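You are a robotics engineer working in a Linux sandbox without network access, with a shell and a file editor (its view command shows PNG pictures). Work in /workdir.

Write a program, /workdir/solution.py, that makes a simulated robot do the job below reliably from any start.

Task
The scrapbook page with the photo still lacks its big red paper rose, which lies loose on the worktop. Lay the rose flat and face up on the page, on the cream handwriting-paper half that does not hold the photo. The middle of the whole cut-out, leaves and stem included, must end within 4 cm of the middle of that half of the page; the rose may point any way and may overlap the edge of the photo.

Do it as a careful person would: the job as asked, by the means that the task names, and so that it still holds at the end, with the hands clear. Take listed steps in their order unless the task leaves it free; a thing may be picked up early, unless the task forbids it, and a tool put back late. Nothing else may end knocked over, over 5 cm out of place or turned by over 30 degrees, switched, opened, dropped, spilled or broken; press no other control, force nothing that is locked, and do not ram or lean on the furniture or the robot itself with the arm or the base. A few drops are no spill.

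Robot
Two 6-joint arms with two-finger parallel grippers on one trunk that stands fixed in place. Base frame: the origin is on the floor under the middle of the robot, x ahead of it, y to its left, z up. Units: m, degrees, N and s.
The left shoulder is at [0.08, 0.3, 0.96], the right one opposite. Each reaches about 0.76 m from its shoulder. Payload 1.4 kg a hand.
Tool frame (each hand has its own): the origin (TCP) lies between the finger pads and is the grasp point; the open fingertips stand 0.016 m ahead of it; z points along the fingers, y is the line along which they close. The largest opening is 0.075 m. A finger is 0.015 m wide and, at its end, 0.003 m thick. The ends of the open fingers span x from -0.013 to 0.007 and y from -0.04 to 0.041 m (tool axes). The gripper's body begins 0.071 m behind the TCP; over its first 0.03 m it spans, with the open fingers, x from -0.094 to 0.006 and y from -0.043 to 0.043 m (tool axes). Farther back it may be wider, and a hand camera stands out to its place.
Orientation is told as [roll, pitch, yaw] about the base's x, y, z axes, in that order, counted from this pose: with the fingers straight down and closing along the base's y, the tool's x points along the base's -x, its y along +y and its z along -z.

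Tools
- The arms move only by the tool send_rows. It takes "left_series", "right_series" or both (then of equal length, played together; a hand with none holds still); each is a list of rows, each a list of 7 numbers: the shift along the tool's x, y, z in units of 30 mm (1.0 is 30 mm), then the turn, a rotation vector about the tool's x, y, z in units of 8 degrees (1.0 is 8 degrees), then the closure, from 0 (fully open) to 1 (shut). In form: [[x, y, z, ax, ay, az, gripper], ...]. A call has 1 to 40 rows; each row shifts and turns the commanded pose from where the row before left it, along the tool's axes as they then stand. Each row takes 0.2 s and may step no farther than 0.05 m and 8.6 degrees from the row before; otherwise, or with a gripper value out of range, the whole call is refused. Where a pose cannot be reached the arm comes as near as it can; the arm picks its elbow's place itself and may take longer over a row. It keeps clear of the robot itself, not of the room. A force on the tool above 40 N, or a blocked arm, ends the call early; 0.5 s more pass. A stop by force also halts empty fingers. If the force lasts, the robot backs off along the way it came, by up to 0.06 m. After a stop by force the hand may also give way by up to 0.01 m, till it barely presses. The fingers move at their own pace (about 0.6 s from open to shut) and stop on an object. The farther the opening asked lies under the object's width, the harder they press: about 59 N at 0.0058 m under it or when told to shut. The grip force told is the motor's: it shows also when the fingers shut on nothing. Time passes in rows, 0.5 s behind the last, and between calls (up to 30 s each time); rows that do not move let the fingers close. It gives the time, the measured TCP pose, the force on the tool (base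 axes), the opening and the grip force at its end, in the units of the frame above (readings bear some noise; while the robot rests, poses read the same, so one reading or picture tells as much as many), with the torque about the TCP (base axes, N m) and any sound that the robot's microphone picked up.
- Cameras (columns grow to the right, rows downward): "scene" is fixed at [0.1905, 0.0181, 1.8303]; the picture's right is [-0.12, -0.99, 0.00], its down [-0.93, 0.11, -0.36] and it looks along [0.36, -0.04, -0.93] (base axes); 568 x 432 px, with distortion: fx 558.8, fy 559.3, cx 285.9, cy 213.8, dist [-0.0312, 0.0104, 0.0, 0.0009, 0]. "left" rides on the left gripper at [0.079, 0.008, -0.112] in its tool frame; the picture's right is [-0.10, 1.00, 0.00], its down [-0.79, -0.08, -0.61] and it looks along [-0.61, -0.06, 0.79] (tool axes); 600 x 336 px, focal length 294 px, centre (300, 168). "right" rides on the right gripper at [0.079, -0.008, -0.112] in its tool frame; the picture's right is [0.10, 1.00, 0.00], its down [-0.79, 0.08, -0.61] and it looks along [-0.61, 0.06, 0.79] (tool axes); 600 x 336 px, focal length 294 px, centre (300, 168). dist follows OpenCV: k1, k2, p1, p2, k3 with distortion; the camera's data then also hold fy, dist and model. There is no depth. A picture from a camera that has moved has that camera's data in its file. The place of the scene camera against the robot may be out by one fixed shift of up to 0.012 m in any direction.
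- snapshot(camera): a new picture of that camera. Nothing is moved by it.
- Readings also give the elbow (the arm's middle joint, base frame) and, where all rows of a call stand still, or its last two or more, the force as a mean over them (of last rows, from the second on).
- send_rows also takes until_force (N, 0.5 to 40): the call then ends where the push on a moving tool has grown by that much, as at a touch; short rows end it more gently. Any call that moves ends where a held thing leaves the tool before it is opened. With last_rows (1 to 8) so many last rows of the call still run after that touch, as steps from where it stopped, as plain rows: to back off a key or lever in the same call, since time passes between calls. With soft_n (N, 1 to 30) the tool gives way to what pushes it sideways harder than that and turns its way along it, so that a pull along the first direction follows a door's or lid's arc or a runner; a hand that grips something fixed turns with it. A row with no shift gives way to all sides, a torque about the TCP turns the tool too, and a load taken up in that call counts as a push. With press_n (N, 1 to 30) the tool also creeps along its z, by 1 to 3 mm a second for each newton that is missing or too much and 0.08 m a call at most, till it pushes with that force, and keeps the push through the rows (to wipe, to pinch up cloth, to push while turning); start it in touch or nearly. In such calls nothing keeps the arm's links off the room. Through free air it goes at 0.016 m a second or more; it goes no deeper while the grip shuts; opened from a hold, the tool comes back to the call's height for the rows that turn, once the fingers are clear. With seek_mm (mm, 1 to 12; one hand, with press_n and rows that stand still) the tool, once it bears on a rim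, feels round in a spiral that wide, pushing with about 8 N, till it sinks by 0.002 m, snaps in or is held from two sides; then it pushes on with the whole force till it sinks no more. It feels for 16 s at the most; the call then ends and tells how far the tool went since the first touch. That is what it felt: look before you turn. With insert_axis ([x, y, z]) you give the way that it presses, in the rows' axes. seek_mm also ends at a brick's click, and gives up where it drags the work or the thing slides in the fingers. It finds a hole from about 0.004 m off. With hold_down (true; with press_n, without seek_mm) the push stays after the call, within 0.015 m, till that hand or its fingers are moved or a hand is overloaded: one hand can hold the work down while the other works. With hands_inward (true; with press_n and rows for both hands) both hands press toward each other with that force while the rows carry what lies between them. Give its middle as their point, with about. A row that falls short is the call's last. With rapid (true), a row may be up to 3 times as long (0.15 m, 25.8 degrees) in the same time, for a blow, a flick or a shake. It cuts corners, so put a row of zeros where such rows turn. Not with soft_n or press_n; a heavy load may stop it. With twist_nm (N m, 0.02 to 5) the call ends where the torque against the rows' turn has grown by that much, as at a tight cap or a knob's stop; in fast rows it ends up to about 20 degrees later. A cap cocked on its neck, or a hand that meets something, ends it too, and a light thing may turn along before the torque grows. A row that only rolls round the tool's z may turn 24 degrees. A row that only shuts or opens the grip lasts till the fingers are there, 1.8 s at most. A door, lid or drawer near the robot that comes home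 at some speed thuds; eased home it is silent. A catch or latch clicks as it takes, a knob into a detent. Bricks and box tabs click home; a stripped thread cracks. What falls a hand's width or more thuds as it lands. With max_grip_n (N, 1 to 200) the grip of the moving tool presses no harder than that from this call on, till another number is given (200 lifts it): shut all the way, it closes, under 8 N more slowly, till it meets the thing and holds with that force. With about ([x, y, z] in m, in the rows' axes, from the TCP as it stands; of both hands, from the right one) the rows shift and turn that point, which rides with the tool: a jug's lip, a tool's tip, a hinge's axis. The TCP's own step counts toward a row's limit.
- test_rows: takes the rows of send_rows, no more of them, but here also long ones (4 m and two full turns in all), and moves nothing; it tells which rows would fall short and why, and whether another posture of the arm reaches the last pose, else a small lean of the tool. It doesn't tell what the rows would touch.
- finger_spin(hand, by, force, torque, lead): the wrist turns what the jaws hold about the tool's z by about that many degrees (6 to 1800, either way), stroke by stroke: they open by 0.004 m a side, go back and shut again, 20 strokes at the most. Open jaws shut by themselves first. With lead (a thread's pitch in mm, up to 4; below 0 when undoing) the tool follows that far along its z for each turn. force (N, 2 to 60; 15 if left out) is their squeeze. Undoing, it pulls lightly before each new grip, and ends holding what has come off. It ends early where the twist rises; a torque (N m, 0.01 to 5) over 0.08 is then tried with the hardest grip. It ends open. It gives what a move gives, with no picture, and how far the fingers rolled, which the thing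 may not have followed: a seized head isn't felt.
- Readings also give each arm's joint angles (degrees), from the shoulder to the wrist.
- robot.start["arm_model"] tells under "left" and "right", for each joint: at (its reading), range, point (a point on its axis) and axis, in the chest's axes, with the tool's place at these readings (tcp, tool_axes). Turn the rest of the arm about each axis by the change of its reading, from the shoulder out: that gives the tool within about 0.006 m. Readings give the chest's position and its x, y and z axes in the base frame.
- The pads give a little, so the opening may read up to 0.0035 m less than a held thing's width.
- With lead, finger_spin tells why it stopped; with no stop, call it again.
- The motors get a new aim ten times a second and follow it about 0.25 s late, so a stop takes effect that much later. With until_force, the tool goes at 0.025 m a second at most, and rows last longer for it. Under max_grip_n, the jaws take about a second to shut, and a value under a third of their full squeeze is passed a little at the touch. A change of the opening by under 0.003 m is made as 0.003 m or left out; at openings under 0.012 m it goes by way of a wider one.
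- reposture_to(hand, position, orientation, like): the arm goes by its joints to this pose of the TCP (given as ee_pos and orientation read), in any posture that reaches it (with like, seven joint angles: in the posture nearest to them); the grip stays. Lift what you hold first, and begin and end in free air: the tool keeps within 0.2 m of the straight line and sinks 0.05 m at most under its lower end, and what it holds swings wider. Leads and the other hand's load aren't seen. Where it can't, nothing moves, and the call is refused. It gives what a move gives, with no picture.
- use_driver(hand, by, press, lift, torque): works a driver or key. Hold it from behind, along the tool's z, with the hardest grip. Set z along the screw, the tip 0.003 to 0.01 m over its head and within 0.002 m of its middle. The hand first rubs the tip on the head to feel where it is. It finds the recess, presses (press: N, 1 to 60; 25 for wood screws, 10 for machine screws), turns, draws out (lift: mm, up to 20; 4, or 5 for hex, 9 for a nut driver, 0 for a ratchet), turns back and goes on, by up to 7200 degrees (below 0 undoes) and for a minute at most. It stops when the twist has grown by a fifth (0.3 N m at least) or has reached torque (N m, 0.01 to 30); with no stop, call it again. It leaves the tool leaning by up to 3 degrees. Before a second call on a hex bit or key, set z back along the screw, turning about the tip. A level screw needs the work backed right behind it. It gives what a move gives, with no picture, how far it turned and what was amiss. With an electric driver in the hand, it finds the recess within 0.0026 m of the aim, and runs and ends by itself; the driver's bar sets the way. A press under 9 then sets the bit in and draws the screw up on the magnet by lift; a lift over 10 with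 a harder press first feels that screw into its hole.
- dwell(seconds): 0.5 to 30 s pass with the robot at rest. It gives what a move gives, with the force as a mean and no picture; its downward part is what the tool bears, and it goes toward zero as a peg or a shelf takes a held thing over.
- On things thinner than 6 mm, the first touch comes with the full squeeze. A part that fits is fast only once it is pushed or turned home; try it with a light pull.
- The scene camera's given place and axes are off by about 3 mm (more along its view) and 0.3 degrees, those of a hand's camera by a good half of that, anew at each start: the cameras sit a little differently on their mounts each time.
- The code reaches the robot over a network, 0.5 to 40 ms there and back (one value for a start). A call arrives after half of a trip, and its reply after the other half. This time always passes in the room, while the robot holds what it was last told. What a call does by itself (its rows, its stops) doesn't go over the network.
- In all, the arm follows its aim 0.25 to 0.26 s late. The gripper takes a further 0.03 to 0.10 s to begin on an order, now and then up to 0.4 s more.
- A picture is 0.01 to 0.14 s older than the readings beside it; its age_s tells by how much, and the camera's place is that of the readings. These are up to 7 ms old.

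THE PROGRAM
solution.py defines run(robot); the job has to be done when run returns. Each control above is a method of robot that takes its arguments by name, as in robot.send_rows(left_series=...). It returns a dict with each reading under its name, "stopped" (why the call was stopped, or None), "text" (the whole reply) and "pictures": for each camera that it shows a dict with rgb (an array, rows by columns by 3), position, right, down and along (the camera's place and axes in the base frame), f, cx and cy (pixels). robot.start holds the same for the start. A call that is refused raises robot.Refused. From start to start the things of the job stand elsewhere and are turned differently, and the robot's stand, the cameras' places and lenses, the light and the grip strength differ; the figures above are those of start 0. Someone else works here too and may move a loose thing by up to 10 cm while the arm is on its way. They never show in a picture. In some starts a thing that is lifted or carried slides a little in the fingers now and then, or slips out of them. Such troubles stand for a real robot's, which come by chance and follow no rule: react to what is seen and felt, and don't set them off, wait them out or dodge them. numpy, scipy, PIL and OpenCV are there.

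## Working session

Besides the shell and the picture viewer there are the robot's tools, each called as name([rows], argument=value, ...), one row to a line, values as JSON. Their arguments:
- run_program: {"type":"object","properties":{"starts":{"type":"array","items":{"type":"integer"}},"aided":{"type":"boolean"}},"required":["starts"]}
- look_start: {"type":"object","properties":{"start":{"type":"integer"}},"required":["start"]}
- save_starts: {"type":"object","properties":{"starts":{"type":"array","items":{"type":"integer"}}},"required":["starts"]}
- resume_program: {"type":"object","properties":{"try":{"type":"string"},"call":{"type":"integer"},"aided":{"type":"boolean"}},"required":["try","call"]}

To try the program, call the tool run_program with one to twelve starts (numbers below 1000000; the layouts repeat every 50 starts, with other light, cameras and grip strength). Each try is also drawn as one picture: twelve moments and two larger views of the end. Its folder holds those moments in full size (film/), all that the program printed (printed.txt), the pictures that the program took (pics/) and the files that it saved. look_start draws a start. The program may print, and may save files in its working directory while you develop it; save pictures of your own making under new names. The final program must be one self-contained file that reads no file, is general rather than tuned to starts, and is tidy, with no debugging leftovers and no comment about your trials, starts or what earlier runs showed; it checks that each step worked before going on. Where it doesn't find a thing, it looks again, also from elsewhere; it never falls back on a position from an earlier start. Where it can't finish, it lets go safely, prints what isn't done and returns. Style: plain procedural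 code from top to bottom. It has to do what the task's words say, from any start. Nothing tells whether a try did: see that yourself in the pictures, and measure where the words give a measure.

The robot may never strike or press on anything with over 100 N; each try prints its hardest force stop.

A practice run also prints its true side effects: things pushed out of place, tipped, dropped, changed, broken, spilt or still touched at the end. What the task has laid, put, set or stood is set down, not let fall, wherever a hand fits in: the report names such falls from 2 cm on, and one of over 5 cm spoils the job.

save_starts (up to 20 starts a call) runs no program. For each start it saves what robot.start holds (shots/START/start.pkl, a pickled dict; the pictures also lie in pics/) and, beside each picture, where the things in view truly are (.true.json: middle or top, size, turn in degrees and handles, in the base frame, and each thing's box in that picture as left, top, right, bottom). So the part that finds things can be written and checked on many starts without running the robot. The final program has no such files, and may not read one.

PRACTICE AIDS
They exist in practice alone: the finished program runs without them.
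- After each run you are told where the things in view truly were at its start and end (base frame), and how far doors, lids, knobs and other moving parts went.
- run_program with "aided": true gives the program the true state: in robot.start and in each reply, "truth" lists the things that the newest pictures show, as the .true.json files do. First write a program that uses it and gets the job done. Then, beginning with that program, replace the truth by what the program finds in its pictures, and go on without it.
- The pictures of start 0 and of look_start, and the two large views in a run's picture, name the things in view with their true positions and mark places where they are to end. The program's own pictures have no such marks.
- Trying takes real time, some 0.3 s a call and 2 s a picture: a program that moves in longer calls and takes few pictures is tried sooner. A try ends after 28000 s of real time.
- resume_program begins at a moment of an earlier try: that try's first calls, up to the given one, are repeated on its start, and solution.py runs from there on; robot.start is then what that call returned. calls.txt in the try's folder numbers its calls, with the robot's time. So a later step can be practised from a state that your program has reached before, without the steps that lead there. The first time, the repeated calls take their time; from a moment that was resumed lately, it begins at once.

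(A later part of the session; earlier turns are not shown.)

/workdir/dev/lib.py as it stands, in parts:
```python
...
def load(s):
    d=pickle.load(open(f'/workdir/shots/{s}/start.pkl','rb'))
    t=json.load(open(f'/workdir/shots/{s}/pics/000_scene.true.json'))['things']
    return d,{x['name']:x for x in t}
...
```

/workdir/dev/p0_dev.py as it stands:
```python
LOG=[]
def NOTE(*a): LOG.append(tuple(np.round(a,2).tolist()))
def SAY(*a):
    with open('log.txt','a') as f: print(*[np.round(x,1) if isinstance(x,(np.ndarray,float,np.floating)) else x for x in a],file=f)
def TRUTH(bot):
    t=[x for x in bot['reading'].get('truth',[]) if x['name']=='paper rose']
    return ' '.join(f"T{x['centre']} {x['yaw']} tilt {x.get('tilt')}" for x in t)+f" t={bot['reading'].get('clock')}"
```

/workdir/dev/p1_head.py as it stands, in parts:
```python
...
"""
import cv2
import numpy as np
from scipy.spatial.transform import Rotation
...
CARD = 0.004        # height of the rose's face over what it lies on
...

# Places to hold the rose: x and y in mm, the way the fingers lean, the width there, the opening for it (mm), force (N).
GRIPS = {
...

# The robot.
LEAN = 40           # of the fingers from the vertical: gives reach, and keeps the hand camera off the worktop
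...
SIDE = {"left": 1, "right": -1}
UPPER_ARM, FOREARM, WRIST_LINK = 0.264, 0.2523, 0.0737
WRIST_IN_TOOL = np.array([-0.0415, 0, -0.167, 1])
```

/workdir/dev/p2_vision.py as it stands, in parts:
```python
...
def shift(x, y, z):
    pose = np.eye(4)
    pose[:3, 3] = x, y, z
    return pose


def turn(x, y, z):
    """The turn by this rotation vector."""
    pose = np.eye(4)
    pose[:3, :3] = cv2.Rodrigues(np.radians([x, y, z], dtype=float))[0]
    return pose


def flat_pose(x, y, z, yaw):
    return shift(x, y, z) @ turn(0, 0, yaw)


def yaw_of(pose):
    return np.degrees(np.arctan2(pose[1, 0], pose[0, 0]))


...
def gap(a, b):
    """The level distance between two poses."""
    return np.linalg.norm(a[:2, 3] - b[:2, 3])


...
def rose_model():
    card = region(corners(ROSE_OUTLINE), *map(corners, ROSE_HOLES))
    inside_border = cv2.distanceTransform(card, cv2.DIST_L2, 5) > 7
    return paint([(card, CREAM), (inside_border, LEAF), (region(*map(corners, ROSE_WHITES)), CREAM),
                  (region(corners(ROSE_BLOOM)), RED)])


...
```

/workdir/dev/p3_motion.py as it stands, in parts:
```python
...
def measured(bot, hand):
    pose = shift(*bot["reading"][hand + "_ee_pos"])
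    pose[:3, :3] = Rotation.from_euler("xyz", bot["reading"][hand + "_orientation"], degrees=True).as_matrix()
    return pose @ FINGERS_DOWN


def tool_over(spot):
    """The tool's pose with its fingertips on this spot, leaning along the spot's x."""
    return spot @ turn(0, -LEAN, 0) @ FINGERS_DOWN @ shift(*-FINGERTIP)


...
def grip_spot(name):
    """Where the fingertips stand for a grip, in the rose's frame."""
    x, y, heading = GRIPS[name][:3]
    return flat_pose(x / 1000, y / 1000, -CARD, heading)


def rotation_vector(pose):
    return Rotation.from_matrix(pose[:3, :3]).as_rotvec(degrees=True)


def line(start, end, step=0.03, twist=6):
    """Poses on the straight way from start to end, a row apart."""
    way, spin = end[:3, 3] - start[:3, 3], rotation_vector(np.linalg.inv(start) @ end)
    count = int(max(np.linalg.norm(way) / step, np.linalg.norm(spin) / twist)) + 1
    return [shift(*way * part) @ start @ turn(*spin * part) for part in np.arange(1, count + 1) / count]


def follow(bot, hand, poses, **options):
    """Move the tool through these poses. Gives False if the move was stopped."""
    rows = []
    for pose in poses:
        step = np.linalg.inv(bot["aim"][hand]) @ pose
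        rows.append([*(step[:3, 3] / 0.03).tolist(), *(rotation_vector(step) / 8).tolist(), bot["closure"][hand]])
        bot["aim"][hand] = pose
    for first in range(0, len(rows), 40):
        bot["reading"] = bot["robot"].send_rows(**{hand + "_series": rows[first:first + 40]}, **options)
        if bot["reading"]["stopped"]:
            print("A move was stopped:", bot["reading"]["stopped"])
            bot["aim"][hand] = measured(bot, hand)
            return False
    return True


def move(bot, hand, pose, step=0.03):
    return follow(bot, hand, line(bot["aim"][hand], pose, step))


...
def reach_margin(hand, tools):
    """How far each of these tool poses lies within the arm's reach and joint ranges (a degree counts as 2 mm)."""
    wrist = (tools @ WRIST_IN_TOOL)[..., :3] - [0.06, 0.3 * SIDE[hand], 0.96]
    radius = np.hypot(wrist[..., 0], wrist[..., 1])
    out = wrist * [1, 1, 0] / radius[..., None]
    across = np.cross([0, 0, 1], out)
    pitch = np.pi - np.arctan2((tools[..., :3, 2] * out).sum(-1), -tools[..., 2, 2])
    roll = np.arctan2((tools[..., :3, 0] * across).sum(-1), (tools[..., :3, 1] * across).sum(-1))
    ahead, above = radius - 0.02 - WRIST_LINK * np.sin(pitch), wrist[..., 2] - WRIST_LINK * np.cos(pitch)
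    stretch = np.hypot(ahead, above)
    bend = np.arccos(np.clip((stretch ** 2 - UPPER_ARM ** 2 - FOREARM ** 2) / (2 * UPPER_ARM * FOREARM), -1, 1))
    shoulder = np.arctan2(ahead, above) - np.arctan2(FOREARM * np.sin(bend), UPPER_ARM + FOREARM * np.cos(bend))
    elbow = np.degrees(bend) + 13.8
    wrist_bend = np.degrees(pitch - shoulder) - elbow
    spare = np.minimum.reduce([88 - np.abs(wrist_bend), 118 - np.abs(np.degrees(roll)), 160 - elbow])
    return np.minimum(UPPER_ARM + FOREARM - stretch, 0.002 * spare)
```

View /workdir/dev/v.png

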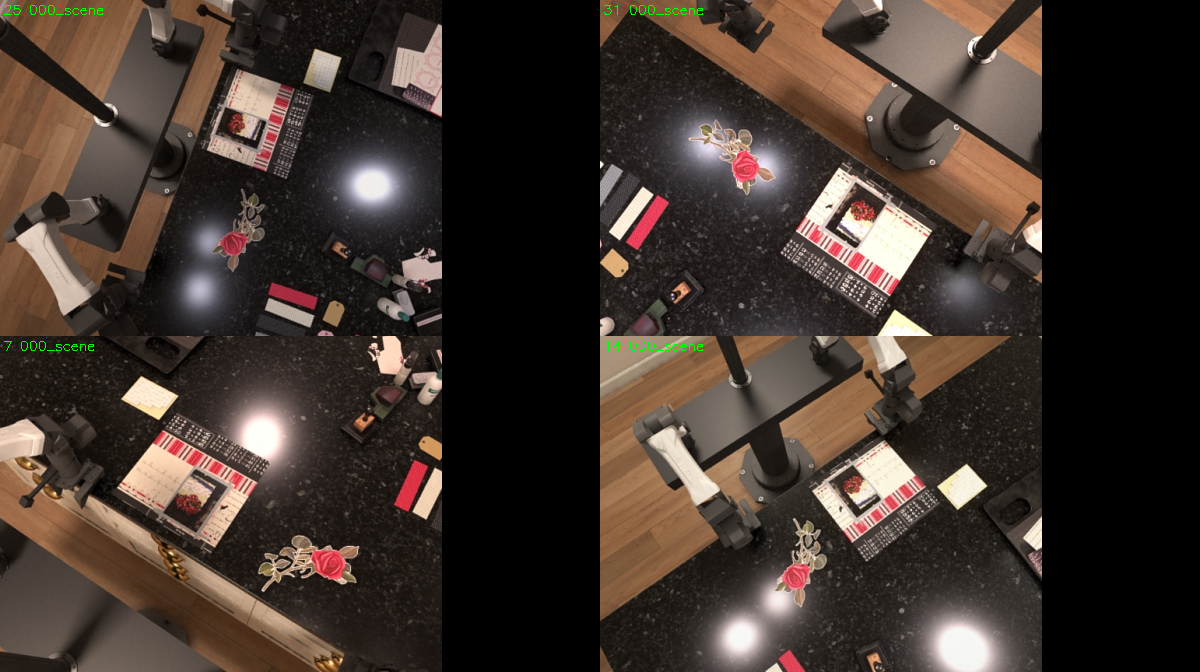

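run_program(starts=[25], aided=true)

```text
start 25: the program ran to its end; ended at 25 s after 17 calls; force stops 1, the hardest at 41 N; side effects: none; picture: runs/009_start25/film.png
truly, at the start (base frame, m): paper rose middle [0.526, -0.213, 0.903], turned -153.0 degrees; scrapbook page middle [0.47, 0.15, 0.9], turned -90.0 degrees; park photo middle [0.422, 0.108, 0.901], turned -90.0 degrees; foam square middle [0.595, 0.381, 0.901], turned -90.0 degrees; foam square middle [0.583, 0.419, 0.901], turned -90.0 degrees; foam square middle [0.595, 0.394, 0.901], turned -90.0 degrees; foam square middle [0.583, 0.431, 0.901], turned -90.0 degrees; foam square middle [0.608, 0.357, 0.901], turned -90.0 degrees; foam square middle [0.595, 0.406, 0.901], turned -90.0 degrees; foam square middle [0.608, 0.381, 0.901], turned -90.0 degrees; foam square middle [0.608, 0.394, 0.901], turned -90.0 degrees; foam square middle [0.62, 0.344, 0.901], turned -90.0 degrees; foam square middle [0.595, 0.431, 0.901], turned -90.0 degrees; foam square middle [0.62, 0.369, 0.901], turned -90.0 degrees; foam square middle [0.62, 0.381, 0.901], turned -90.0 degrees; foam square middle [0.62, 0.394, 0.901], turned -90.0 degrees
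truly, at the end (base frame, m): paper rose middle [0.527, -0.212, 0.903], turned -153.0 degrees; scrapbook page middle [0.47, 0.15, 0.9], turned -90.0 degrees; foam square middle [0.583, 0.431, 0.901], turned -90.0 degrees; foam square middle [0.583, 0.419, 0.901], turned -90.0 degrees; foam square middle [0.595, 0.456, 0.901], turned -90.0 degrees; foam square middle [0.595, 0.431, 0.901], turned -90.0 degrees; foam square middle [0.608, 0.456, 0.901], turned -90.0 degrees; foam square middle [0.595, 0.406, 0.901], turned -90.0 degrees; foam square middle [0.608, 0.431, 0.901], turned -90.0 degrees; foam square middle [0.595, 0.394, 0.901], turned -90.0 degrees; foam square middle [0.595, 0.381, 0.901], turned -90.0 degrees; foam square middle [0.608, 0.394, 0.901], turned -90.0 degrees; foam square middle [0.62, 0.419, 0.901], turned -90.0 degrees; foam square middle [0.632, 0.456, 0.901], turned -90.0 degrees; foam square middle [0.608, 0.381, 0.901], turned -90.0 degrees; foam square liner middle [0.62, 0.4, 0.9], turned -90.0 degrees
truly, parts that move: top right drawer unit drawer slides from 0 (shut) to 475 (open) mm: 0 at the start, 0 to 0 on the way, 0 at the end; second right drawer unit drawer slides from 0 (shut) to 475 (open) mm: 0 at the start, 0 to 0 on the way, 0 at the end
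A move was stopped: stopped in row 14 (right hand): the force on the tool passed its limit at 41 N (the readings are from after the stop); the commanded pose is now the measured one
```

```bash
cd /workdir; cat runs/009_start25/log.txt; cat runs/009_start25/calls.txt | cut -c1-200; export OMP_NUM_THREADS=1; python3 - <<'E'
import pickle,numpy as np
for s in range(40):
    st=pickle.load(open(f'shots/{s}/start.pkl','rb')); print(s,np.round(st['left_ee_pos'],2),np.round(st['right_ee_pos'],2),np.round(st['pictures']['scene']['position'],2))
E
```

```text
up margin -46.2 meas-aim [ -0.2   0.3 -89.9] [-0.1  0.1  0. ] None clock: 0.8 | left_ee_pos: [0.3068, 0.2976, 1.0332] | left_orientation: [-0.4, -0.4, -0.6] | left_ft_force: [0.3, -0.3, -0.6] | left_torque: [-0.01, 0.0, 0.0] | left_width: 0.075 | left_gripper_force: 0.1 | left_joi
0.6 margin 99.5 meas-aim [0. 0. 0.] [-0.  0. -0.] stopped in row 14 (right hand): the force on the tool passed its limit at 41 N (the readings are from after the stop); the commanded pose is now the measured one 
0.6 margin 14.4 meas-aim [-1.2 -0.2  4.8] [-0.1 -0.7 -0.2] None 
0.7 margin -3.3 meas-aim [-5.5 -0.3  4.7] [-0.1 -1.1 -0.2] None clock: 6.4 | left_ee_pos: [0.3068, 0.2975, 1.0332] | left_orientation: [-0.4, -0.4, -0.6] | left_ft_force: [0.1, -1.1, 0.5] | left_torque: [-0.03, -0.03, 0.01] | left_width: 0.075 | left_gripper_force: 0.1 | left_j
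0.7 margin -21.1 meas-aim [-24.5  -0.2   5.7] [-0.1 -1.2 -0.2] None clock: 7.1 | left_ee_pos: [0.3068, 0.2975, 1.0332] | left_orientation: [-0.4, -0.4, -0.6] | left_ft_force: [-1.3, -1.4, -0.7] | left_torque: [0.03, -0.02, 0.01] | left_width: 0.075 | left_gripper_force: 0.1 | left_
0.7 margin -48.2 meas-aim [-54.5  -0.2   5.7] [-0.1 -1.2 -0.2] None clock: 7.8 | left_ee_pos: [0.3068, 0.2975, 1.0332] | left_orientation: [-0.4, -0.4, -0.6] | left_ft_force: [-0.4, -0.6, 0.4] | left_torque: [-0.01, 0.0, -0.02] | left_width: 0.075 | left_gripper_force: 0.1 | left_j
0.6 margin 14.4 meas-aim [-52.7   0.2   0.6] [-0.1 -0.4 -0.2] None 
0.6 margin 99.7 meas-aim [-55.1  -0.3  -4.4] [-0.2  0.5 -0.2] None 
60 margin 31.7 meas-aim [-57.2   0.7  -1.4] [0.2 0.3 0.1] None 
80 margin -33.5 meas-aim [-57.6   0.7  -0.8] [-0.1  0.5 -0.3] None clock: 14.2 | left_ee_pos: [0.3068, 0.2975, 1.0332] | left_orientation: [-0.4, -0.4, -0.6] | left_ft_force: [-0.2, 0.3, 0.1] | left_torque: [0.0, 0.02, 0.03] | left_width: 0.075 | left_gripper_force: 0.0 | left_joi
100 margin -59.7 meas-aim [-59.5   1.1  -0.9] [12.5  0.5 13.9] None clock: 14.9 | left_ee_pos: [0.3068, 0.2975, 1.0332] | left_orientation: [-0.4, -0.4, -0.6] | left_ft_force: [0.0, -0.4, 0.6] | left_torque: [0.01, 0.02, 0.0] | left_width: 0.075 | left_gripper_force: 0.1 | left_joi
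60 margin 31.7 meas-aim [-56.3   1.   -5.8] [11.7 -0.3 14.2] None 
0 margin 99.7 meas-aim [-57.1   1.8  -2.8] [11.6 -0.5 14.1] None 
park margin 100.3 meas-aim [-113.4   71.9   -1.1] [11.8 -0.9 14.5] None 
up margin -47.2 meas-aim [ -0.8  -0.6 -89.9] [0.  0.2 0.1] None clock: 22.8 | left_ee_pos: [0.306, 0.2972, 1.0333] | left_orientation: [-0.4, -0.2, -0.6] | left_ft_force: [-3.2, 0.0, -4.2] | left_torque: [0.02, -0.05, -0.02] | left_width: 0.075 | left_gripper_force: 0.1 | left_
park margin 100.3 meas-aim [  0.7   1.  -83.3] [-0.1 -0.4  0.5] None 
1 0.8 s send_rows
2 4.3 s send_rows
3 5.7 s send_rows
4 6.4 s send_rows
5 7.1 s send_rows
6 7.8 s send_rows
7 9.0 s send_rows
8 10.3 s send_rows
9 12.8 s send_rows
10 14.2 s send_rows
11 14.9 s send_rows
12 16.8 s send_rows
13 19.4 s send_rows
14 22.0 s send_rows
15 22.8 s send_rows
16 25.1 s send_rows
17 25.2 s snapshot
0 [0.31 0.3  0.88] [ 0.31 -0.3   0.88] [0.19 0.02 1.83]
1 [0.31 0.3  0.88] [ 0.31 -0.3   0.88] [0.58 0.27 1.87]
2 [0.31 0.3  0.88] [ 0.31 -0.3   0.88] [ 0.28 -0.01  1.88]
3 [0.31 0.3  0.89] [ 0.27 -0.59  0.89] [0.03 0.12 2.23]
4 [0.3  0.24 0.88] [ 0.29 -0.56  0.89] [ 0.17 -0.38  1.87]
5 [0.31 0.3  0.88] [ 0.31 -0.3   0.88] [ 0.02 -0.    2.19]
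6 [0.31 0.3  0.89] [ 0.27 -0.58  0.89] [ 0.14 -0.08  1.93]
7 [0.3  0.25 0.89] [ 0.25 -0.59  0.89] [ 0.13 -0.33  1.91]
8 [0.31 0.3  0.88] [ 0.3  -0.3   0.88] [0.52 0.06 1.92]
9 [0.3  0.24 0.88] [ 0.28 -0.57  0.88] [ 0.28 -0.05  1.92]
10 [0.39 0.3  0.89] [ 0.29 -0.58  0.89] [ 0.28 -0.51  2.27]
11 [0.3  0.3  0.89] [ 0.26 -0.59  0.89] [0.65 0.21 2.28]
12 [0.3  0.25 0.88] [ 0.29 -0.56  0.89] [ 0.28 -0.35  1.91]
13 [0.31 0.3  0.88] [ 0.31 -0.3   0.88] [ 0.55 -0.1   1.87]
14 [0.4  0.3  0.89] [ 0.4  -0.3   0.89] [ 0.76 -0.21  1.85]
15 [0.39 0.3  0.89] [ 0.4  -0.3   0.89] [0.58 0.29 1.83]
16 [0.3  0.25 0.88] [ 0.3  -0.56  0.89] [0.4 0.1 1.9]
17 [0.31 0.3  0.89] [ 0.25 -0.6   0.89] [0.49 0.01 2.  ]
18 [0.39 0.3  0.89] [ 0.29 -0.57  0.89] [ 0.75 -0.2   1.97]
19 [0.4  0.3  0.89] [ 0.4  -0.3   0.89] [ 0.79 -0.25  1.85]
20 [0.31 0.3  0.89] [ 0.31 -0.3   0.88] [ 0.25 -0.12  1.92]
21 [0.31 0.3  0.88] [ 0.31 -0.3   0.88] [0.79 0.13 1.88]
22 [0.31 0.3  0.88] [ 0.3  -0.3   0.88] [0.24 0.09 1.87]
23 [0.31 0.3  0.88] [ 0.31 -0.3   0.88] [ 0.68 -0.19  1.9 ]
24 [0.31 0.3  0.89] [ 0.31 -0.3   0.88] [ 0.57 -0.07  1.89]
25 [0.31 0.3  1.03] [ 0.24 -0.46  1.03] [ 0.45 -0.16  1.92]
26 [0.39 0.3  0.89] [ 0.28 -0.58  0.88] [ 0.06 -0.37  2.24]
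27 [0.31 0.3  0.88] [ 0.31 -0.3   0.88] [ 0.59 -0.15  1.92]
28 [0.4  0.3  0.89] [ 0.39 -0.3   0.89] [0.17 0.15 2.18]
29 [0.4  0.3  0.89] [ 0.29 -0.58  0.89] [0.52 0.07 1.98]
30 [0.4  0.3  0.89] [ 0.4  -0.3   0.88] [0.69 0.23 1.85]
31 [0.4  0.3  0.89] [ 0.27 -0.59  0.89] [ 0.63 -0.12  2.01]
32 [0.31 0.3  0.89] [ 0.31 -0.3   0.88] [0.2  0.06 1.86]
33 [0.31 0.3  0.88] [ 0.28 -0.58  0.89] [0.35 0.05 1.95]
34 [0.31 0.3  0.88] [ 0.31 -0.3   0.88] [0.34 0.02 1.92]
35 [0.31 0.3  0.88] [ 0.3  -0.3   0.88] [0.22 0.01 1.85]
36 [0.3  0.25 0.88] [ 0.26 -0.47  0.89] [0.38 0.05 1.9 ]
37 [0.4  0.3  0.89] [ 0.28 -0.58  0.89] [ 0.3  -0.01  1.97]
38 [0.31 0.3  0.89] [ 0.31 -0.3   0.88] [ 0.46 -0.31  1.91]
39 [0.31 0.3  0.88] [ 0.31 -0.3   0.88] [ 0.01 -0.03  2.19]
```

View /workdir/runs/009_start25/film.png

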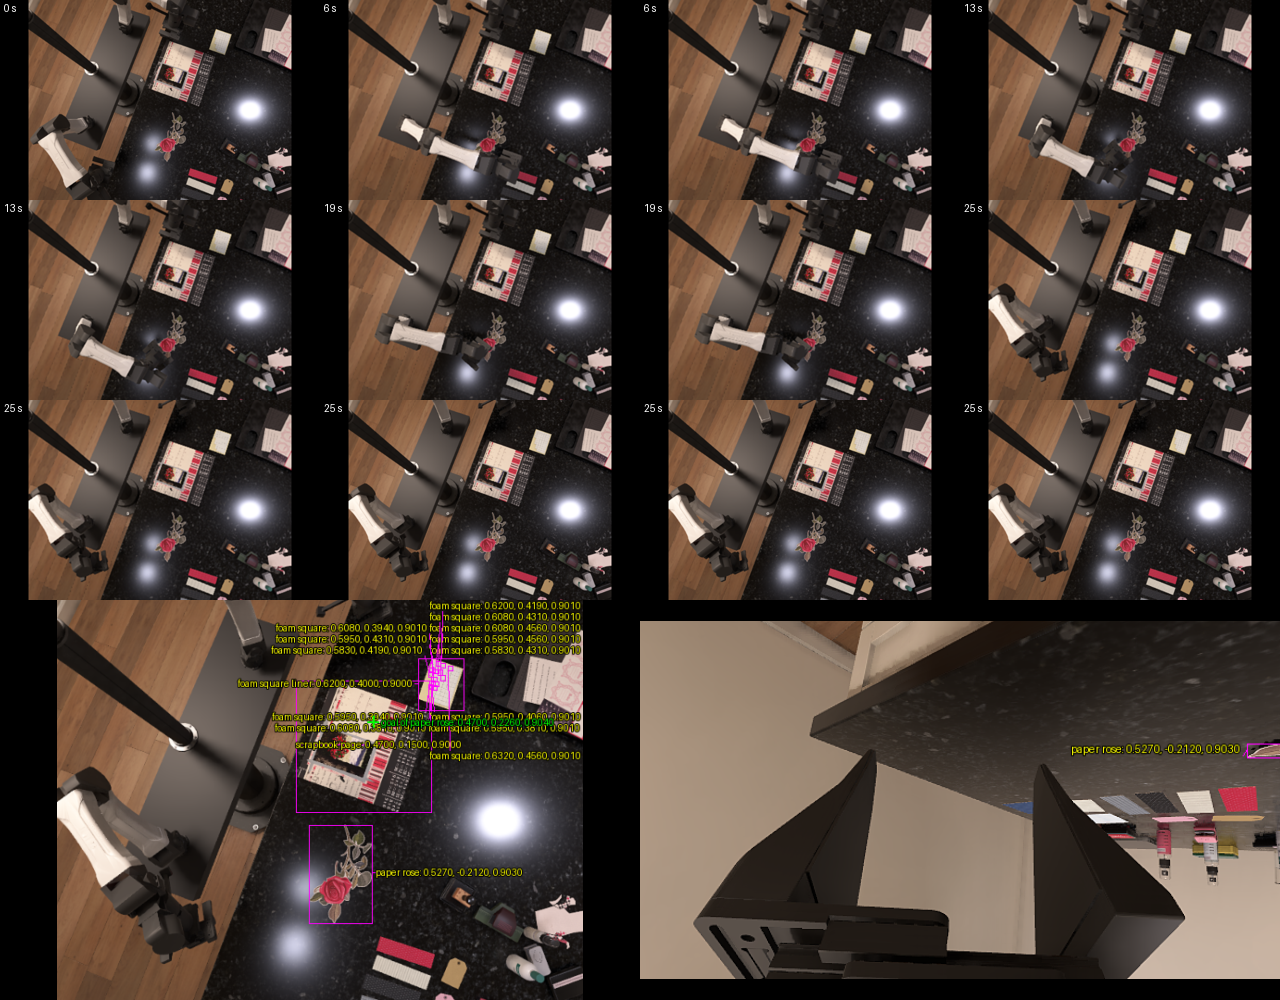

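```bash
cd /workdir; cat > dev/ex3.py <<'E'

def run(robot):
    bot={'robot':robot,'reading':robot.start,'closure':{'left':0.,'right':0.},'rose':rose_model()}
    bot['aim']={h:measured(bot,h) for h in SIDE}
    h='right'
    move(bot,h,shift(0,0,0.09)@bot['aim'][h]); SAY(list(bot['reading'])); SAY(bot['reading']['text'])
    bot['aim'][h]=measured(bot,h)
    move(bot,h,tool_over(flat_pose(0.65,-0.3,0.97,0))); SAY(bot['reading']['text'])
    for x in (0.664,0.667,0.67,0.674,0.68):
        move(bot,h,tool_over(flat_pose(x,-0.3,0.97,0))); SAY(x*1000,reach_margin(h,bot['aim'][h])*1000,bot['reading']['text'].split('chest axes')[-1])
    SAY(robot.test_rows(right_series=[[0,0,1,0,0,0,0]]))
E
cat dev/p1_head.py dev/p0_dev.py dev/p2_vision.py dev/p3_motion.py dev/ex3.py > solution.py
```

```text
(no output)
```

run_program(starts=[25], aided=true)

```text
start 25: the program ran to its end; ended at 8 s after 8 calls; force stops 0; side effects: none; picture: runs/010_start25/film.png
truly, at the start (base frame, m): paper rose middle [0.526, -0.213, 0.903], turned -153.0 degrees; scrapbook page middle [0.47, 0.15, 0.9], turned -90.0 degrees; park photo middle [0.422, 0.108, 0.901], turned -90.0 degrees; foam square middle [0.595, 0.381, 0.901], turned -90.0 degrees; foam square middle [0.583, 0.419, 0.901], turned -90.0 degrees; foam square middle [0.595, 0.394, 0.901], turned -90.0 degrees; foam square middle [0.583, 0.431, 0.901], turned -90.0 degrees; foam square middle [0.608, 0.357, 0.901], turned -90.0 degrees; foam square middle [0.595, 0.406, 0.901], turned -90.0 degrees; foam square middle [0.608, 0.381, 0.901], turned -90.0 degrees; foam square middle [0.608, 0.394, 0.901], turned -90.0 degrees; foam square middle [0.62, 0.344, 0.901], turned -90.0 degrees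; foam square middle [0.595, 0.431, 0.901], turned -90.0 degrees; foam square middle [0.62, 0.369, 0.901], turned -90.0 degrees; foam square middle [0.62, 0.381, 0.901], turned -90.0 degrees; foam square middle [0.62, 0.394, 0.901], turned -90.0 degrees
truly, at the end (base frame, m): paper rose middle [0.526, -0.213, 0.903], turned -153.0 degrees; scrapbook page middle [0.47, 0.15, 0.9], turned -90.0 degrees; red border strip middle [0.76, -0.35, 0.9], turned -88.0 degrees; cream border strip middle [0.766, -0.402, 0.9], turned -91.0 degrees; black border strip middle [0.756, -0.454, 0.9], turned -88.0 degrees; grey border strip middle [0.763, -0.506, 0.9], turned -86.0 degrees; ink blending tool middle [0.849, -0.16, 0.956], turned -104.0 degrees; brown ink pad middle [0.842, -0.158, 0.91], turned -103.0 degrees; lid of the brown ink pad middle [0.842, -0.158, 0.906], turned -103.0 degrees; park photo middle [0.422, 0.108, 0.901], turned -90.0 degrees; kraft tag middle [0.9, -0.355, 0.9], turned -96.0 degrees; pink tag middle [0.9, -0.45, 0.9], turned -81.0 degrees; cream journaling card middle [0.75, -0.59, 0.9], turned -94.0 degrees; foam square middle [0.595, 0.381, 0.901], turned -90.0 degrees; foam square middle [0.583, 0.419, 0.901], turned -90.0 degrees; foam square middle [0.595, 0.394, 0.901], turned -90.0 degrees
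truly, parts that move: top right drawer unit drawer slides from 0 (shut) to 475 (open) mm: 0 at the start, 0 to 0 on the way, 0 at the end
```

```bash
cd /workdir; cat runs/010_start25/log.txt | cut -c1-700
```

```text
['stopped', 'text', 'clock', 'left_ee_pos', 'left_orientation', 'left_ft_force', 'left_torque', 'left_width', 'left_gripper_force', 'left_joint angles', 'left_elbow', 'right_ee_pos', 'right_orientation', 'right_ft_force', 'right_torque', 'right_width', 'right_gripper_force', 'right_joint angles', 'right_elbow', 'right hand out of reach, approached as far as the arm can', "right joints allow a turn about the tool's z of", 'chest position', 'chest axes', 'truth', 'pictures']
clock: 0.8
left_ee_pos: [0.3068, 0.2976, 1.0332]
left_orientation: [-0.4, -0.4, -0.6]
left_ft_force: [0.3, -0.3, -0.6]
left_torque: [-0.01, 0.0, 0.0]
left_width: 0.075
left_gripper_force: 0.1
left_joint angles: [0.3, 4.8, 0.0, 87.4, 87.4, 89.6, -0.3]
left_elbow: [0.1021, 0.3, 1.223]
right_ee_pos: [0.2372, -0.4611, 1.0343]
right_orientation: [0.1, -0.1, -0.3]
right_ft_force: [-0.9, 0.6, -0.8]
right_torque: [-0.03, -0.01, 0.02]
right_width: 0.075
right_gripper_force: 0.0
right_joint angles: [-36.2, 1.4, 0.0, 90.8, 87.8, 89.9, -35.8]
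right_elbow: [0.0808, -0.3159, 1.2239]
right hand out of reach, approached as far as the arm can: row 1 (row 1: joint 4 at its end (1 is at the shoulder); short by 0.021 m and 0.0 degrees)
right joints allow a turn about the tool's z of: [140.0, -60.0]
chest position: [-0.0, -0.0, 0.9599]
chest axes: [[1.0, 0.0, 0.0], [0.0, 1.0, 0.0], [0.0, 0.0, 1.0]]
clock: 4.3
left_ee_pos: [0.3068, 0.2976, 1.0332]
left_orientation: [-0.4, -0.4, -0.6]
left_ft_force: [-0.2, 0.8, 0.0]
left_torque: [0.03, -0.02, -0.01]
left_width: 0.075
left_gripper_force: 0.1
left_joint angles: [0.3, 4.8, 0.0, 87.4, 87.4, 89.6, -0.3]
left_elbow: [0.1021, 0.3, 1.223]
right_ee_pos: [0.6442, -0.3031, 0.9922]
right_orientation: [0.0, -40.6, 0.1]
right_ft_force: [-13.7, -1.2, -4.9]
right_torque: [0.01, -0.07, 0.07]
right_width: 0.075
right_gripper_force: 0.2
right_joint angles: [-0.4, 48.9, 0.0, 38.8, 51.7, 89.6, -0.4]
right_elbow: [0.2789, -0.301, 1.134]
right joints allow a turn about the tool's z of: [120.0, -120.0]
chest position: [-0.0, -0.0, 0.9599]
chest axes: [[1.0, 0.0, 0.0], [0.0, 1.0, 0.0], [0.0, 0.0, 1.0]]
664.0 2.0 : [[1.0, 0.0, -0.0001], [0.0, 1.0, 0.0], [0.0001, 0.0, 1.0]]
667.0 -0.6 : [[1.0, 0.0, 0.0], [0.0, 1.0, 0.0], [0.0, 0.0, 1.0]]
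670.0 -3.3 : [[1.0, 0.0, 0.0], [0.0, 1.0, 0.0], [0.0, 0.0, 1.0]]
674.0 -6.9 : [[1.0, 0.0, 0.0], [0.0, 1.0, 0.0], [0.0, 0.0, 1.0]]
680.0 -12.2 : [[1.0, 0.0, 0.0], [0.0, 1.0, 0.0], [0.0, 0.0, 1.0]]
{'stopped': None, 'text': "right hand would fall short: row 1 (row 1: the arm can't take that pose from this posture; short by 0.02 m and 0.0 degrees; no clear posture reaches the last pose from here; it does with the tool turned by [8.0, -11.0, 7.0] degrees about the base axes)", 'right hand would fall short': "row 1 (row 1: the arm can't take that pose from this posture; short by 0.02 m and 0.0 degrees; no clear posture reaches the last pose from here; it does with the tool turned by [8.0, -11.0, 7.0] degrees about the base axes)", 'truth': [{'name': 'paper rose', 'centre': [0.526, -0.213, 0.903], 'size': [0.189, 0.258, 0.005], 'yaw': -153.0, 'tilt': 0, 'foot_top_z': [0.9, 0.905]}, {'name'
```

```bash
cd /workdir; export OMP_NUM_THREADS=1 OPENBLAS_NUM_THREADS=1
python3 - <<'E'
import re
s=open('dev/p1_head.py').read()
a=s.index('# Places to hold the rose'); b=s.index('# The robot.')
s=s[:a]+'''# Places to hold the rose: x and y (mm), the way the fingers point, how far they may be turned from that, the card's
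# width there and the opening to come down with (mm), the squeeze (N), and the price of using the place in a plan.
Grip = namedtuple("Grip", "x y heading skew width opening force price")
GRIPS = {
    "stem": Grip(-31.2, -115, 98, 16, 7, 30, 20, 1.0),
    "thorn, from its tip": Grip(-11, -46.8, 197, 10, 5, 20, 10, 1.5),
    "thorn, from its root": Grip(-12, -47.2, 17, 10, 5, 20, 10, 1.5),
    "top leaf": Grip(31.5, 104, 262, 10, 34, 52, 10, 2.0),
}
MIDDLE = np.array([-0.003, 0.004, 0])   # between the middle of the rose's outline and that of its area
FREE_HALF = np.array([-0.076, 0, 0])    # middle of the half without the photo, in the page's frame
CLOSE_ENOUGH = 0.025
CARRY_HEIGHT, DRAW_HEIGHT, HOVER_HEIGHT = 0.025, 0.004, 0.016
MOST_MOVES = 12

'''+s[b:]
s=s.replace('import cv2\n','from collections import namedtuple\n\nimport cv2\n')
s=s.replace('UPPER_ARM, FOREARM,','SHOULDER = {hand: np.array([0.06, 0.3 * side, 0.96]) for hand, side in SIDE.items()}\nUPPER_ARM, FOREARM,')
open('dev/p1_head.py','w').write(s)

s=open('dev/p3_motion.py').read()
s=s.replace('''    x, y, heading = GRIPS[name][:3]
    return flat_pose(x / 1000, y / 1000, -CARD, heading)''','''    return flat_pose(GRIPS[name].x / 1000, GRIPS[name].y / 1000, -CARD, GRIPS[name].heading)''')
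s=s.replace("- [0.06, 0.3 * SIDE[hand], 0.96]","- SHOULDER[hand]")
a=s.index('def follow('); b=s.index('def move(')
s=s[:a]+'''def within_reach(hand, tool):
    """The pose, drawn toward the shoulder as far as is needed to reach it."""
    inward = (SHOULDER[hand] - tool[:3, 3]) * [1, 1, 0]
    tries = np.array([shift(*inward * part) @ tool for part in np.arange(0, 0.15, 0.002)])
    return tries[np.argmax(np.minimum(reach_margin(hand, tries), 0.003))]


def follow(bot, hand, poses, **options):
    """Move the tool through these poses. Gives False if the move was stopped or fell short."""
    rows = []
    for wanted in poses:
        for pose in line(bot["aim"][hand], within_reach(hand, wanted), 0.045, 8):
            step = np.linalg.inv(bot["aim"][hand]) @ pose
            rows.append([*(step[:3, 3] / 0.03).tolist(), *(rotation_vector(step) / 8).tolist(), bot["closure"][hand]])
            bot["aim"][hand] = pose
    for first in range(0, len(rows), 40):
        bot["reading"] = bot["robot"].send_rows(**{hand + "_series": rows[first:first + 40]}, **options)
        if bot["reading"]["stopped"] or "out of reach" in bot["reading"]["text"]:
            print("A move ended early:", bot["reading"]["stopped"] or "out of reach")
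            SAY("!!! stopped", bot["reading"]["stopped"], "out of reach" in bot["reading"]["text"])  # DEV
            bot["aim"][hand] = measured(bot, hand)
            return False
    return True


'''+s[b:]
open('dev/p3_motion.py','w').write(s)
E
cat > dev/p4_plan.py <<'E'


# ---------------------------------------------------------------- planning

def goal_of(page):
    return page @ shift(*FREE_HALF)


def strain(hand, spots):
    """The price of holding the rose at each of these spots: it rises steeply toward the end of the reach."""
    margin = reach_margin(hand, spots @ tool_over(shift(0, 0, CARRY_HEIGHT)))
    return np.where(margin > -0.005, 3 * np.exp(-margin / 0.012), np.inf)


def plan_move(rose, page, failures):
    """The first of the cheapest series of moves that ends with the rose on the goal: hand, grip, skew and target.

    The rose may be put down on the bare worktop beside the page, or, held by its stem, on or short of the goal.
    """
    goal = goal_of(page)[:3, 3]
    toward = (SHOULDER["right"] - goal) * [1, 1, 0]
    places = [(goal + short * toward / np.linalg.norm(toward), (short / 0.015) ** 2 if short < 0.02 else np.inf, True)
              for short in (0, 0.008, 0.016, 0.04, 0.07)]
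    places += [((page @ shift(x, y, 0))[:3, 3], np.inf, False) for x in (0.31, 0.35, 0.39) for y in (-0.04, 0, 0.04)]
    yaws = np.arange(0, 360, 5)
    targets = np.array([flat_pose(*place[:2], place[2] + CARD, yaw) @ shift(*-MIDDLE)
                        for place, _, _ in places for yaw in yaws])
    to_finish = np.repeat([price for _, price, _ in places], len(yaws))
    on_page = np.repeat([flag for _, _, flag in places], len(yaws))
    holds = {(hand, name): strain(hand, targets @ grip_spot(name)) + np.where(on_page & (name != "stem"), np.inf, 0)
             for hand in SIDE for name in GRIPS}
    prices = {name: grip.price + failures[name] for name, grip in GRIPS.items()}
    for _ in range(3):
        for (hand, name), hold in holds.items():
            to_finish = np.minimum(to_finish, hold + prices[name] + np.min(hold + to_finish))
    best, best_price = None, np.inf
    for (hand, name), hold in holds.items():
        for part in (0, -0.5, 0.5, -1, 1):
            skew = part * GRIPS[name].skew
            price = strain(hand, rose @ grip_spot(name) @ turn(0, 0, skew)) + 0.6 * part ** 2
            price += prices[name] + np.min(hold + to_finish)
            if price < best_price:
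                choice = np.argmin(hold + to_finish)
                best, best_price = (hand, name, skew, targets[choice], on_page[choice]), price
    return best
E
cat > dev/t_plan.py <<'E'
import json,time,collections
exec(''.join(open(f'dev/{p}.py').read() for p in ('p1_head','p0_dev','p2_vision','p3_motion','p4_plan')))
for s in range(40):
    t=json.load(open(f'/workdir/shots/{s}/pics/000_scene.true.json'))['things']
    r=[x for x in t if x['name']=='paper rose'][0]; p=[x for x in t if x['name']=='scrapbook page'][0]
    rose=flat_pose(*r['centre'][:2],0.904,r['yaw']); page=flat_pose(*p['centre'][:2],0.901,-90); out=f"{s} {r['centre'][:2]} {r['yaw']} {p['centre'][:2]}:"
    for i in range(6):
        if gap(rose@shift(*MIDDLE),goal_of(page))<CLOSE_ENOUGH: break
        t0=time.time(); pl=plan_move(rose,page,dict.fromkeys(GRIPS,0)); dt=time.time()-t0
        if pl is None: out+=' NONE'; break
        h,n,sk,tg,op=pl
        m0=reach_margin(h,tool_over(rose@grip_spot(n)@turn(0,0,sk)@shift(0,0,0.025))); m1=reach_margin(h,tool_over(tg@grip_spot(n)@shift(0,0,0.025)))
        out+=f" [{h[0]} {n[:5]}{n[-3:]} sk{sk:.0f} h{yaw_of(rose@grip_spot(n))+sk:.0f}>{yaw_of(tg@grip_spot(n)):.0f} m{m0*1000:.0f}/{m1*1000:.0f} d{gap(tg@shift(*MIDDLE),goal_of(page))*1000:.0f}]"; rose=tg
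    print(out)
print(dt)
E
python3 dev/t_plan.py
```

```text
0 [0.621, -0.231] -83.0 [0.57, 0.1]: [r stemtem sk0 h15>53 m109/43 d0]
1 [0.566, -0.35] 95.0 [0.57, 0.05]: [r thorntip sk10 h-58>57 m11/86 d428] [r stemtem sk0 h-42>53 m77/73 d0]
2 [0.539, -0.241] -16.0 [0.57, 0.1]: [r stemtem sk-8 h74>53 m27/43 d0]
3 [0.5, -0.385] 81.0 [0.57, 0.05]: [r thorntip sk5 h-77>57 m38/86 d428] [r stemtem sk0 h-42>53 m77/73 d0]
4 [0.503, -0.264] 117.0 [0.52, 0.05]: [r thorntip sk0 h-46>67 m69/83 d388] [r stemtem sk0 h-32>53 m87/107 d0]
5 [0.564, -0.319] 33.0 [0.57, 0.05]: [r thornoot sk0 h50>-43 m30/101 d426] [r stemtem sk0 h38>53 m104/73 d0]
6 [0.553, -0.363] 109.0 [0.57, 0.05]: [r thorntip sk0 h-54>57 m30/86 d428] [r stemtem sk0 h-42>53 m77/73 d0]
7 [0.471, -0.377] -110.0 [0.52, 0.0]: [r stemtem sk0 h-12>38 m52/128 d0]
8 [0.559, -0.33] -84.0 [0.57, 0.05]: [r stemtem sk0 h14>53 m79/73 d0]
9 [0.52, -0.291] 140.0 [0.52, 0.05]: [r thorntip sk0 h-23>67 m100/83 d388] [r stemtem sk0 h-32>53 m87/107 d0]
10 [0.577, -0.32] 167.0 [0.62, 0.05]: [r thorntip sk0 h4>57 m81/65 d428] [r stemtem sk0 h-42>48 m72/38 d0]
11 [0.517, -0.339] 178.0 [0.52, 0.0]: [r thorntip sk0 h15>47 m121/87 d468] [r stemtem sk0 h-52>38 m82/128 d0]
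12 [0.532, -0.296] -50.0 [0.52, 0.05]: [r stemtem sk0 h48>53 m85/107 d0]
13 [0.53, -0.187] 109.0 [0.57, 0.1]: [r thorntip sk10 h-44>62 m24/94 d388] [l stemtem sk0 h-37>-32 m47/113 d0]
14 [0.646, -0.218] -107.0 [0.62, 0.1]: [r stemtem sk0 h-9>33 m96/57 d70] [l stemtem sk0 h33>-22 m71/125 d0]
15 [0.639, -0.254] -89.0 [0.62, 0.0]: [r stemtem sk0 h9>43 m119/64 d0]
16 [0.504, -0.274] 34.0 [0.52, 0.05]: [r thornoot sk0 h51>-38 m79/103 d388] [r stemtem sk0 h43>53 m101/107 d0]
17 [0.536, -0.411] 171.0 [0.57, 0.0]: [r thorntip sk0 h8>57 m111/83 d388] [r stemtem sk0 h-42>48 m80/101 d0]
18 [0.59, -0.318] 83.0 [0.62, 0.05]: [r top leaf sk0 h-15>52 m103/66 d428] [r thorntip sk0 h-13>57 m61/65 d428] [r stemtem sk0 h-42>48 m72/38 d0]
19 [0.593, -0.26] -25.0 [0.62, 0.1]: [r stemtem sk-8 h65>33 m38/57 d70] [l stemtem sk0 h33>-22 m71/125 d0]
20 [0.6, -0.356] -116.0 [0.57, 0.0]: [r stemtem sk0 h-18>48 m114/101 d0]
21 [0.528, -0.372] -95.0 [0.57, 0.05]: [r stemtem sk0 h3>53 m67/73 d0]
22 [0.58, -0.26] 52.0 [0.57, 0.1]: [r top leaf sk0 h-46>42 m58/96 d468] [r thorntip sk0 h-23>62 m89/94 d388] [l stemtem sk0 h-37>-32 m47/113 d0]
23 [0.515, -0.294] 130.0 [0.57, 0.05]: [r thorntip sk0 h-33>57 m90/86 d428] [r stemtem sk0 h-42>53 m77/73 d0]
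24 [0.527, -0.261] 76.0 [0.57, 0.1]: [r top leaf sk0 h-22>42 m93/96 d468] [r thorntip sk0 h-23>62 m89/94 d388] [l stemtem sk0 h-37>-32 m47/113 d0]
25 [0.526, -0.213] -153.0 [0.47, 0.15]: [l stemtem sk0 h-55>-42 m28/92 d0]
26 [0.558, -0.329] 168.0 [0.62, 0.05]: [r thorntip sk0 h5>57 m98/65 d428] [r stemtem sk0 h-42>48 m72/38 d0]
27 [0.522, -0.312] -105.0 [0.57, 0.05]: [r stemtem sk0 h-7>53 m70/73 d0]
28 [0.586, -0.258] 131.0 [0.62, 0.1]: [r thorntip sk5 h-27>67 m28/58 d388] [l stemtem sk0 h-32>-22 m15/125 d0]
29 [0.624, -0.369] -37.0 [0.62, 0.05]: [r stemtem sk-8 h53>48 m31/38 d0]
30 [0.588, -0.304] 108.0 [0.62, 0.05]: [r top leaf sk0 h10>52 m94/66 d428] [r thorntip sk0 h-13>57 m61/65 d428] [r stemtem sk0 h-42>48 m72/38 d0]
31 [0.634, -0.413] 24.0 [0.62, 0.0]: NONE
32 [0.615, -0.282] 63.0 [0.57, 0.05]: [r top leaf sk0 h-35>42 m85/93 d428] [r thorntip sk0 h-23>57 m91/86 d428] [r stemtem sk0 h-42>53 m77/73 d0]
33 [0.514, -0.351] -9.0 [0.57, 0.05]: [r thornoot sk0 h8>-43 m111/101 d426] [r stemtem sk0 h38>53 m104/73 d0]
34 [0.53, -0.32] 146.0 [0.57, 0.05]: [r thorntip sk0 h-17>57 m103/86 d428] [r stemtem sk0 h-42>53 m77/73 d0]
35 [0.522, -0.287] 89.0 [0.57, 0.0]: [r thorntip sk5 h-69>57 m17/83 d388] [r stemtem sk0 h-42>48 m80/101 d0]
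36 [0.465, -0.23] 38.0 [0.52, 0.1]: [r thornoot sk0 h55>-33 m88/101 d388] [r stemtem sk0 h48>58 m103/76 d0]
37 [0.618, -0.366] 37.0 [0.62, 0.05]: [r top leaf sk5 h-56>52 m26/66 d428] [r thorntip sk0 h-13>57 m61/65 d428] [r stemtem sk0 h-42>48 m72/38 d0]
38 [0.62, -0.298] -114.0 [0.57, 0.05]: [r stemtem sk0 h-16>53 m119/73 d0]
39 [0.525, -0.302] -141.0 [0.57, 0.05]: [r stemtem sk0 h-43>53 m76/73 d0]
0.02099466323852539
```

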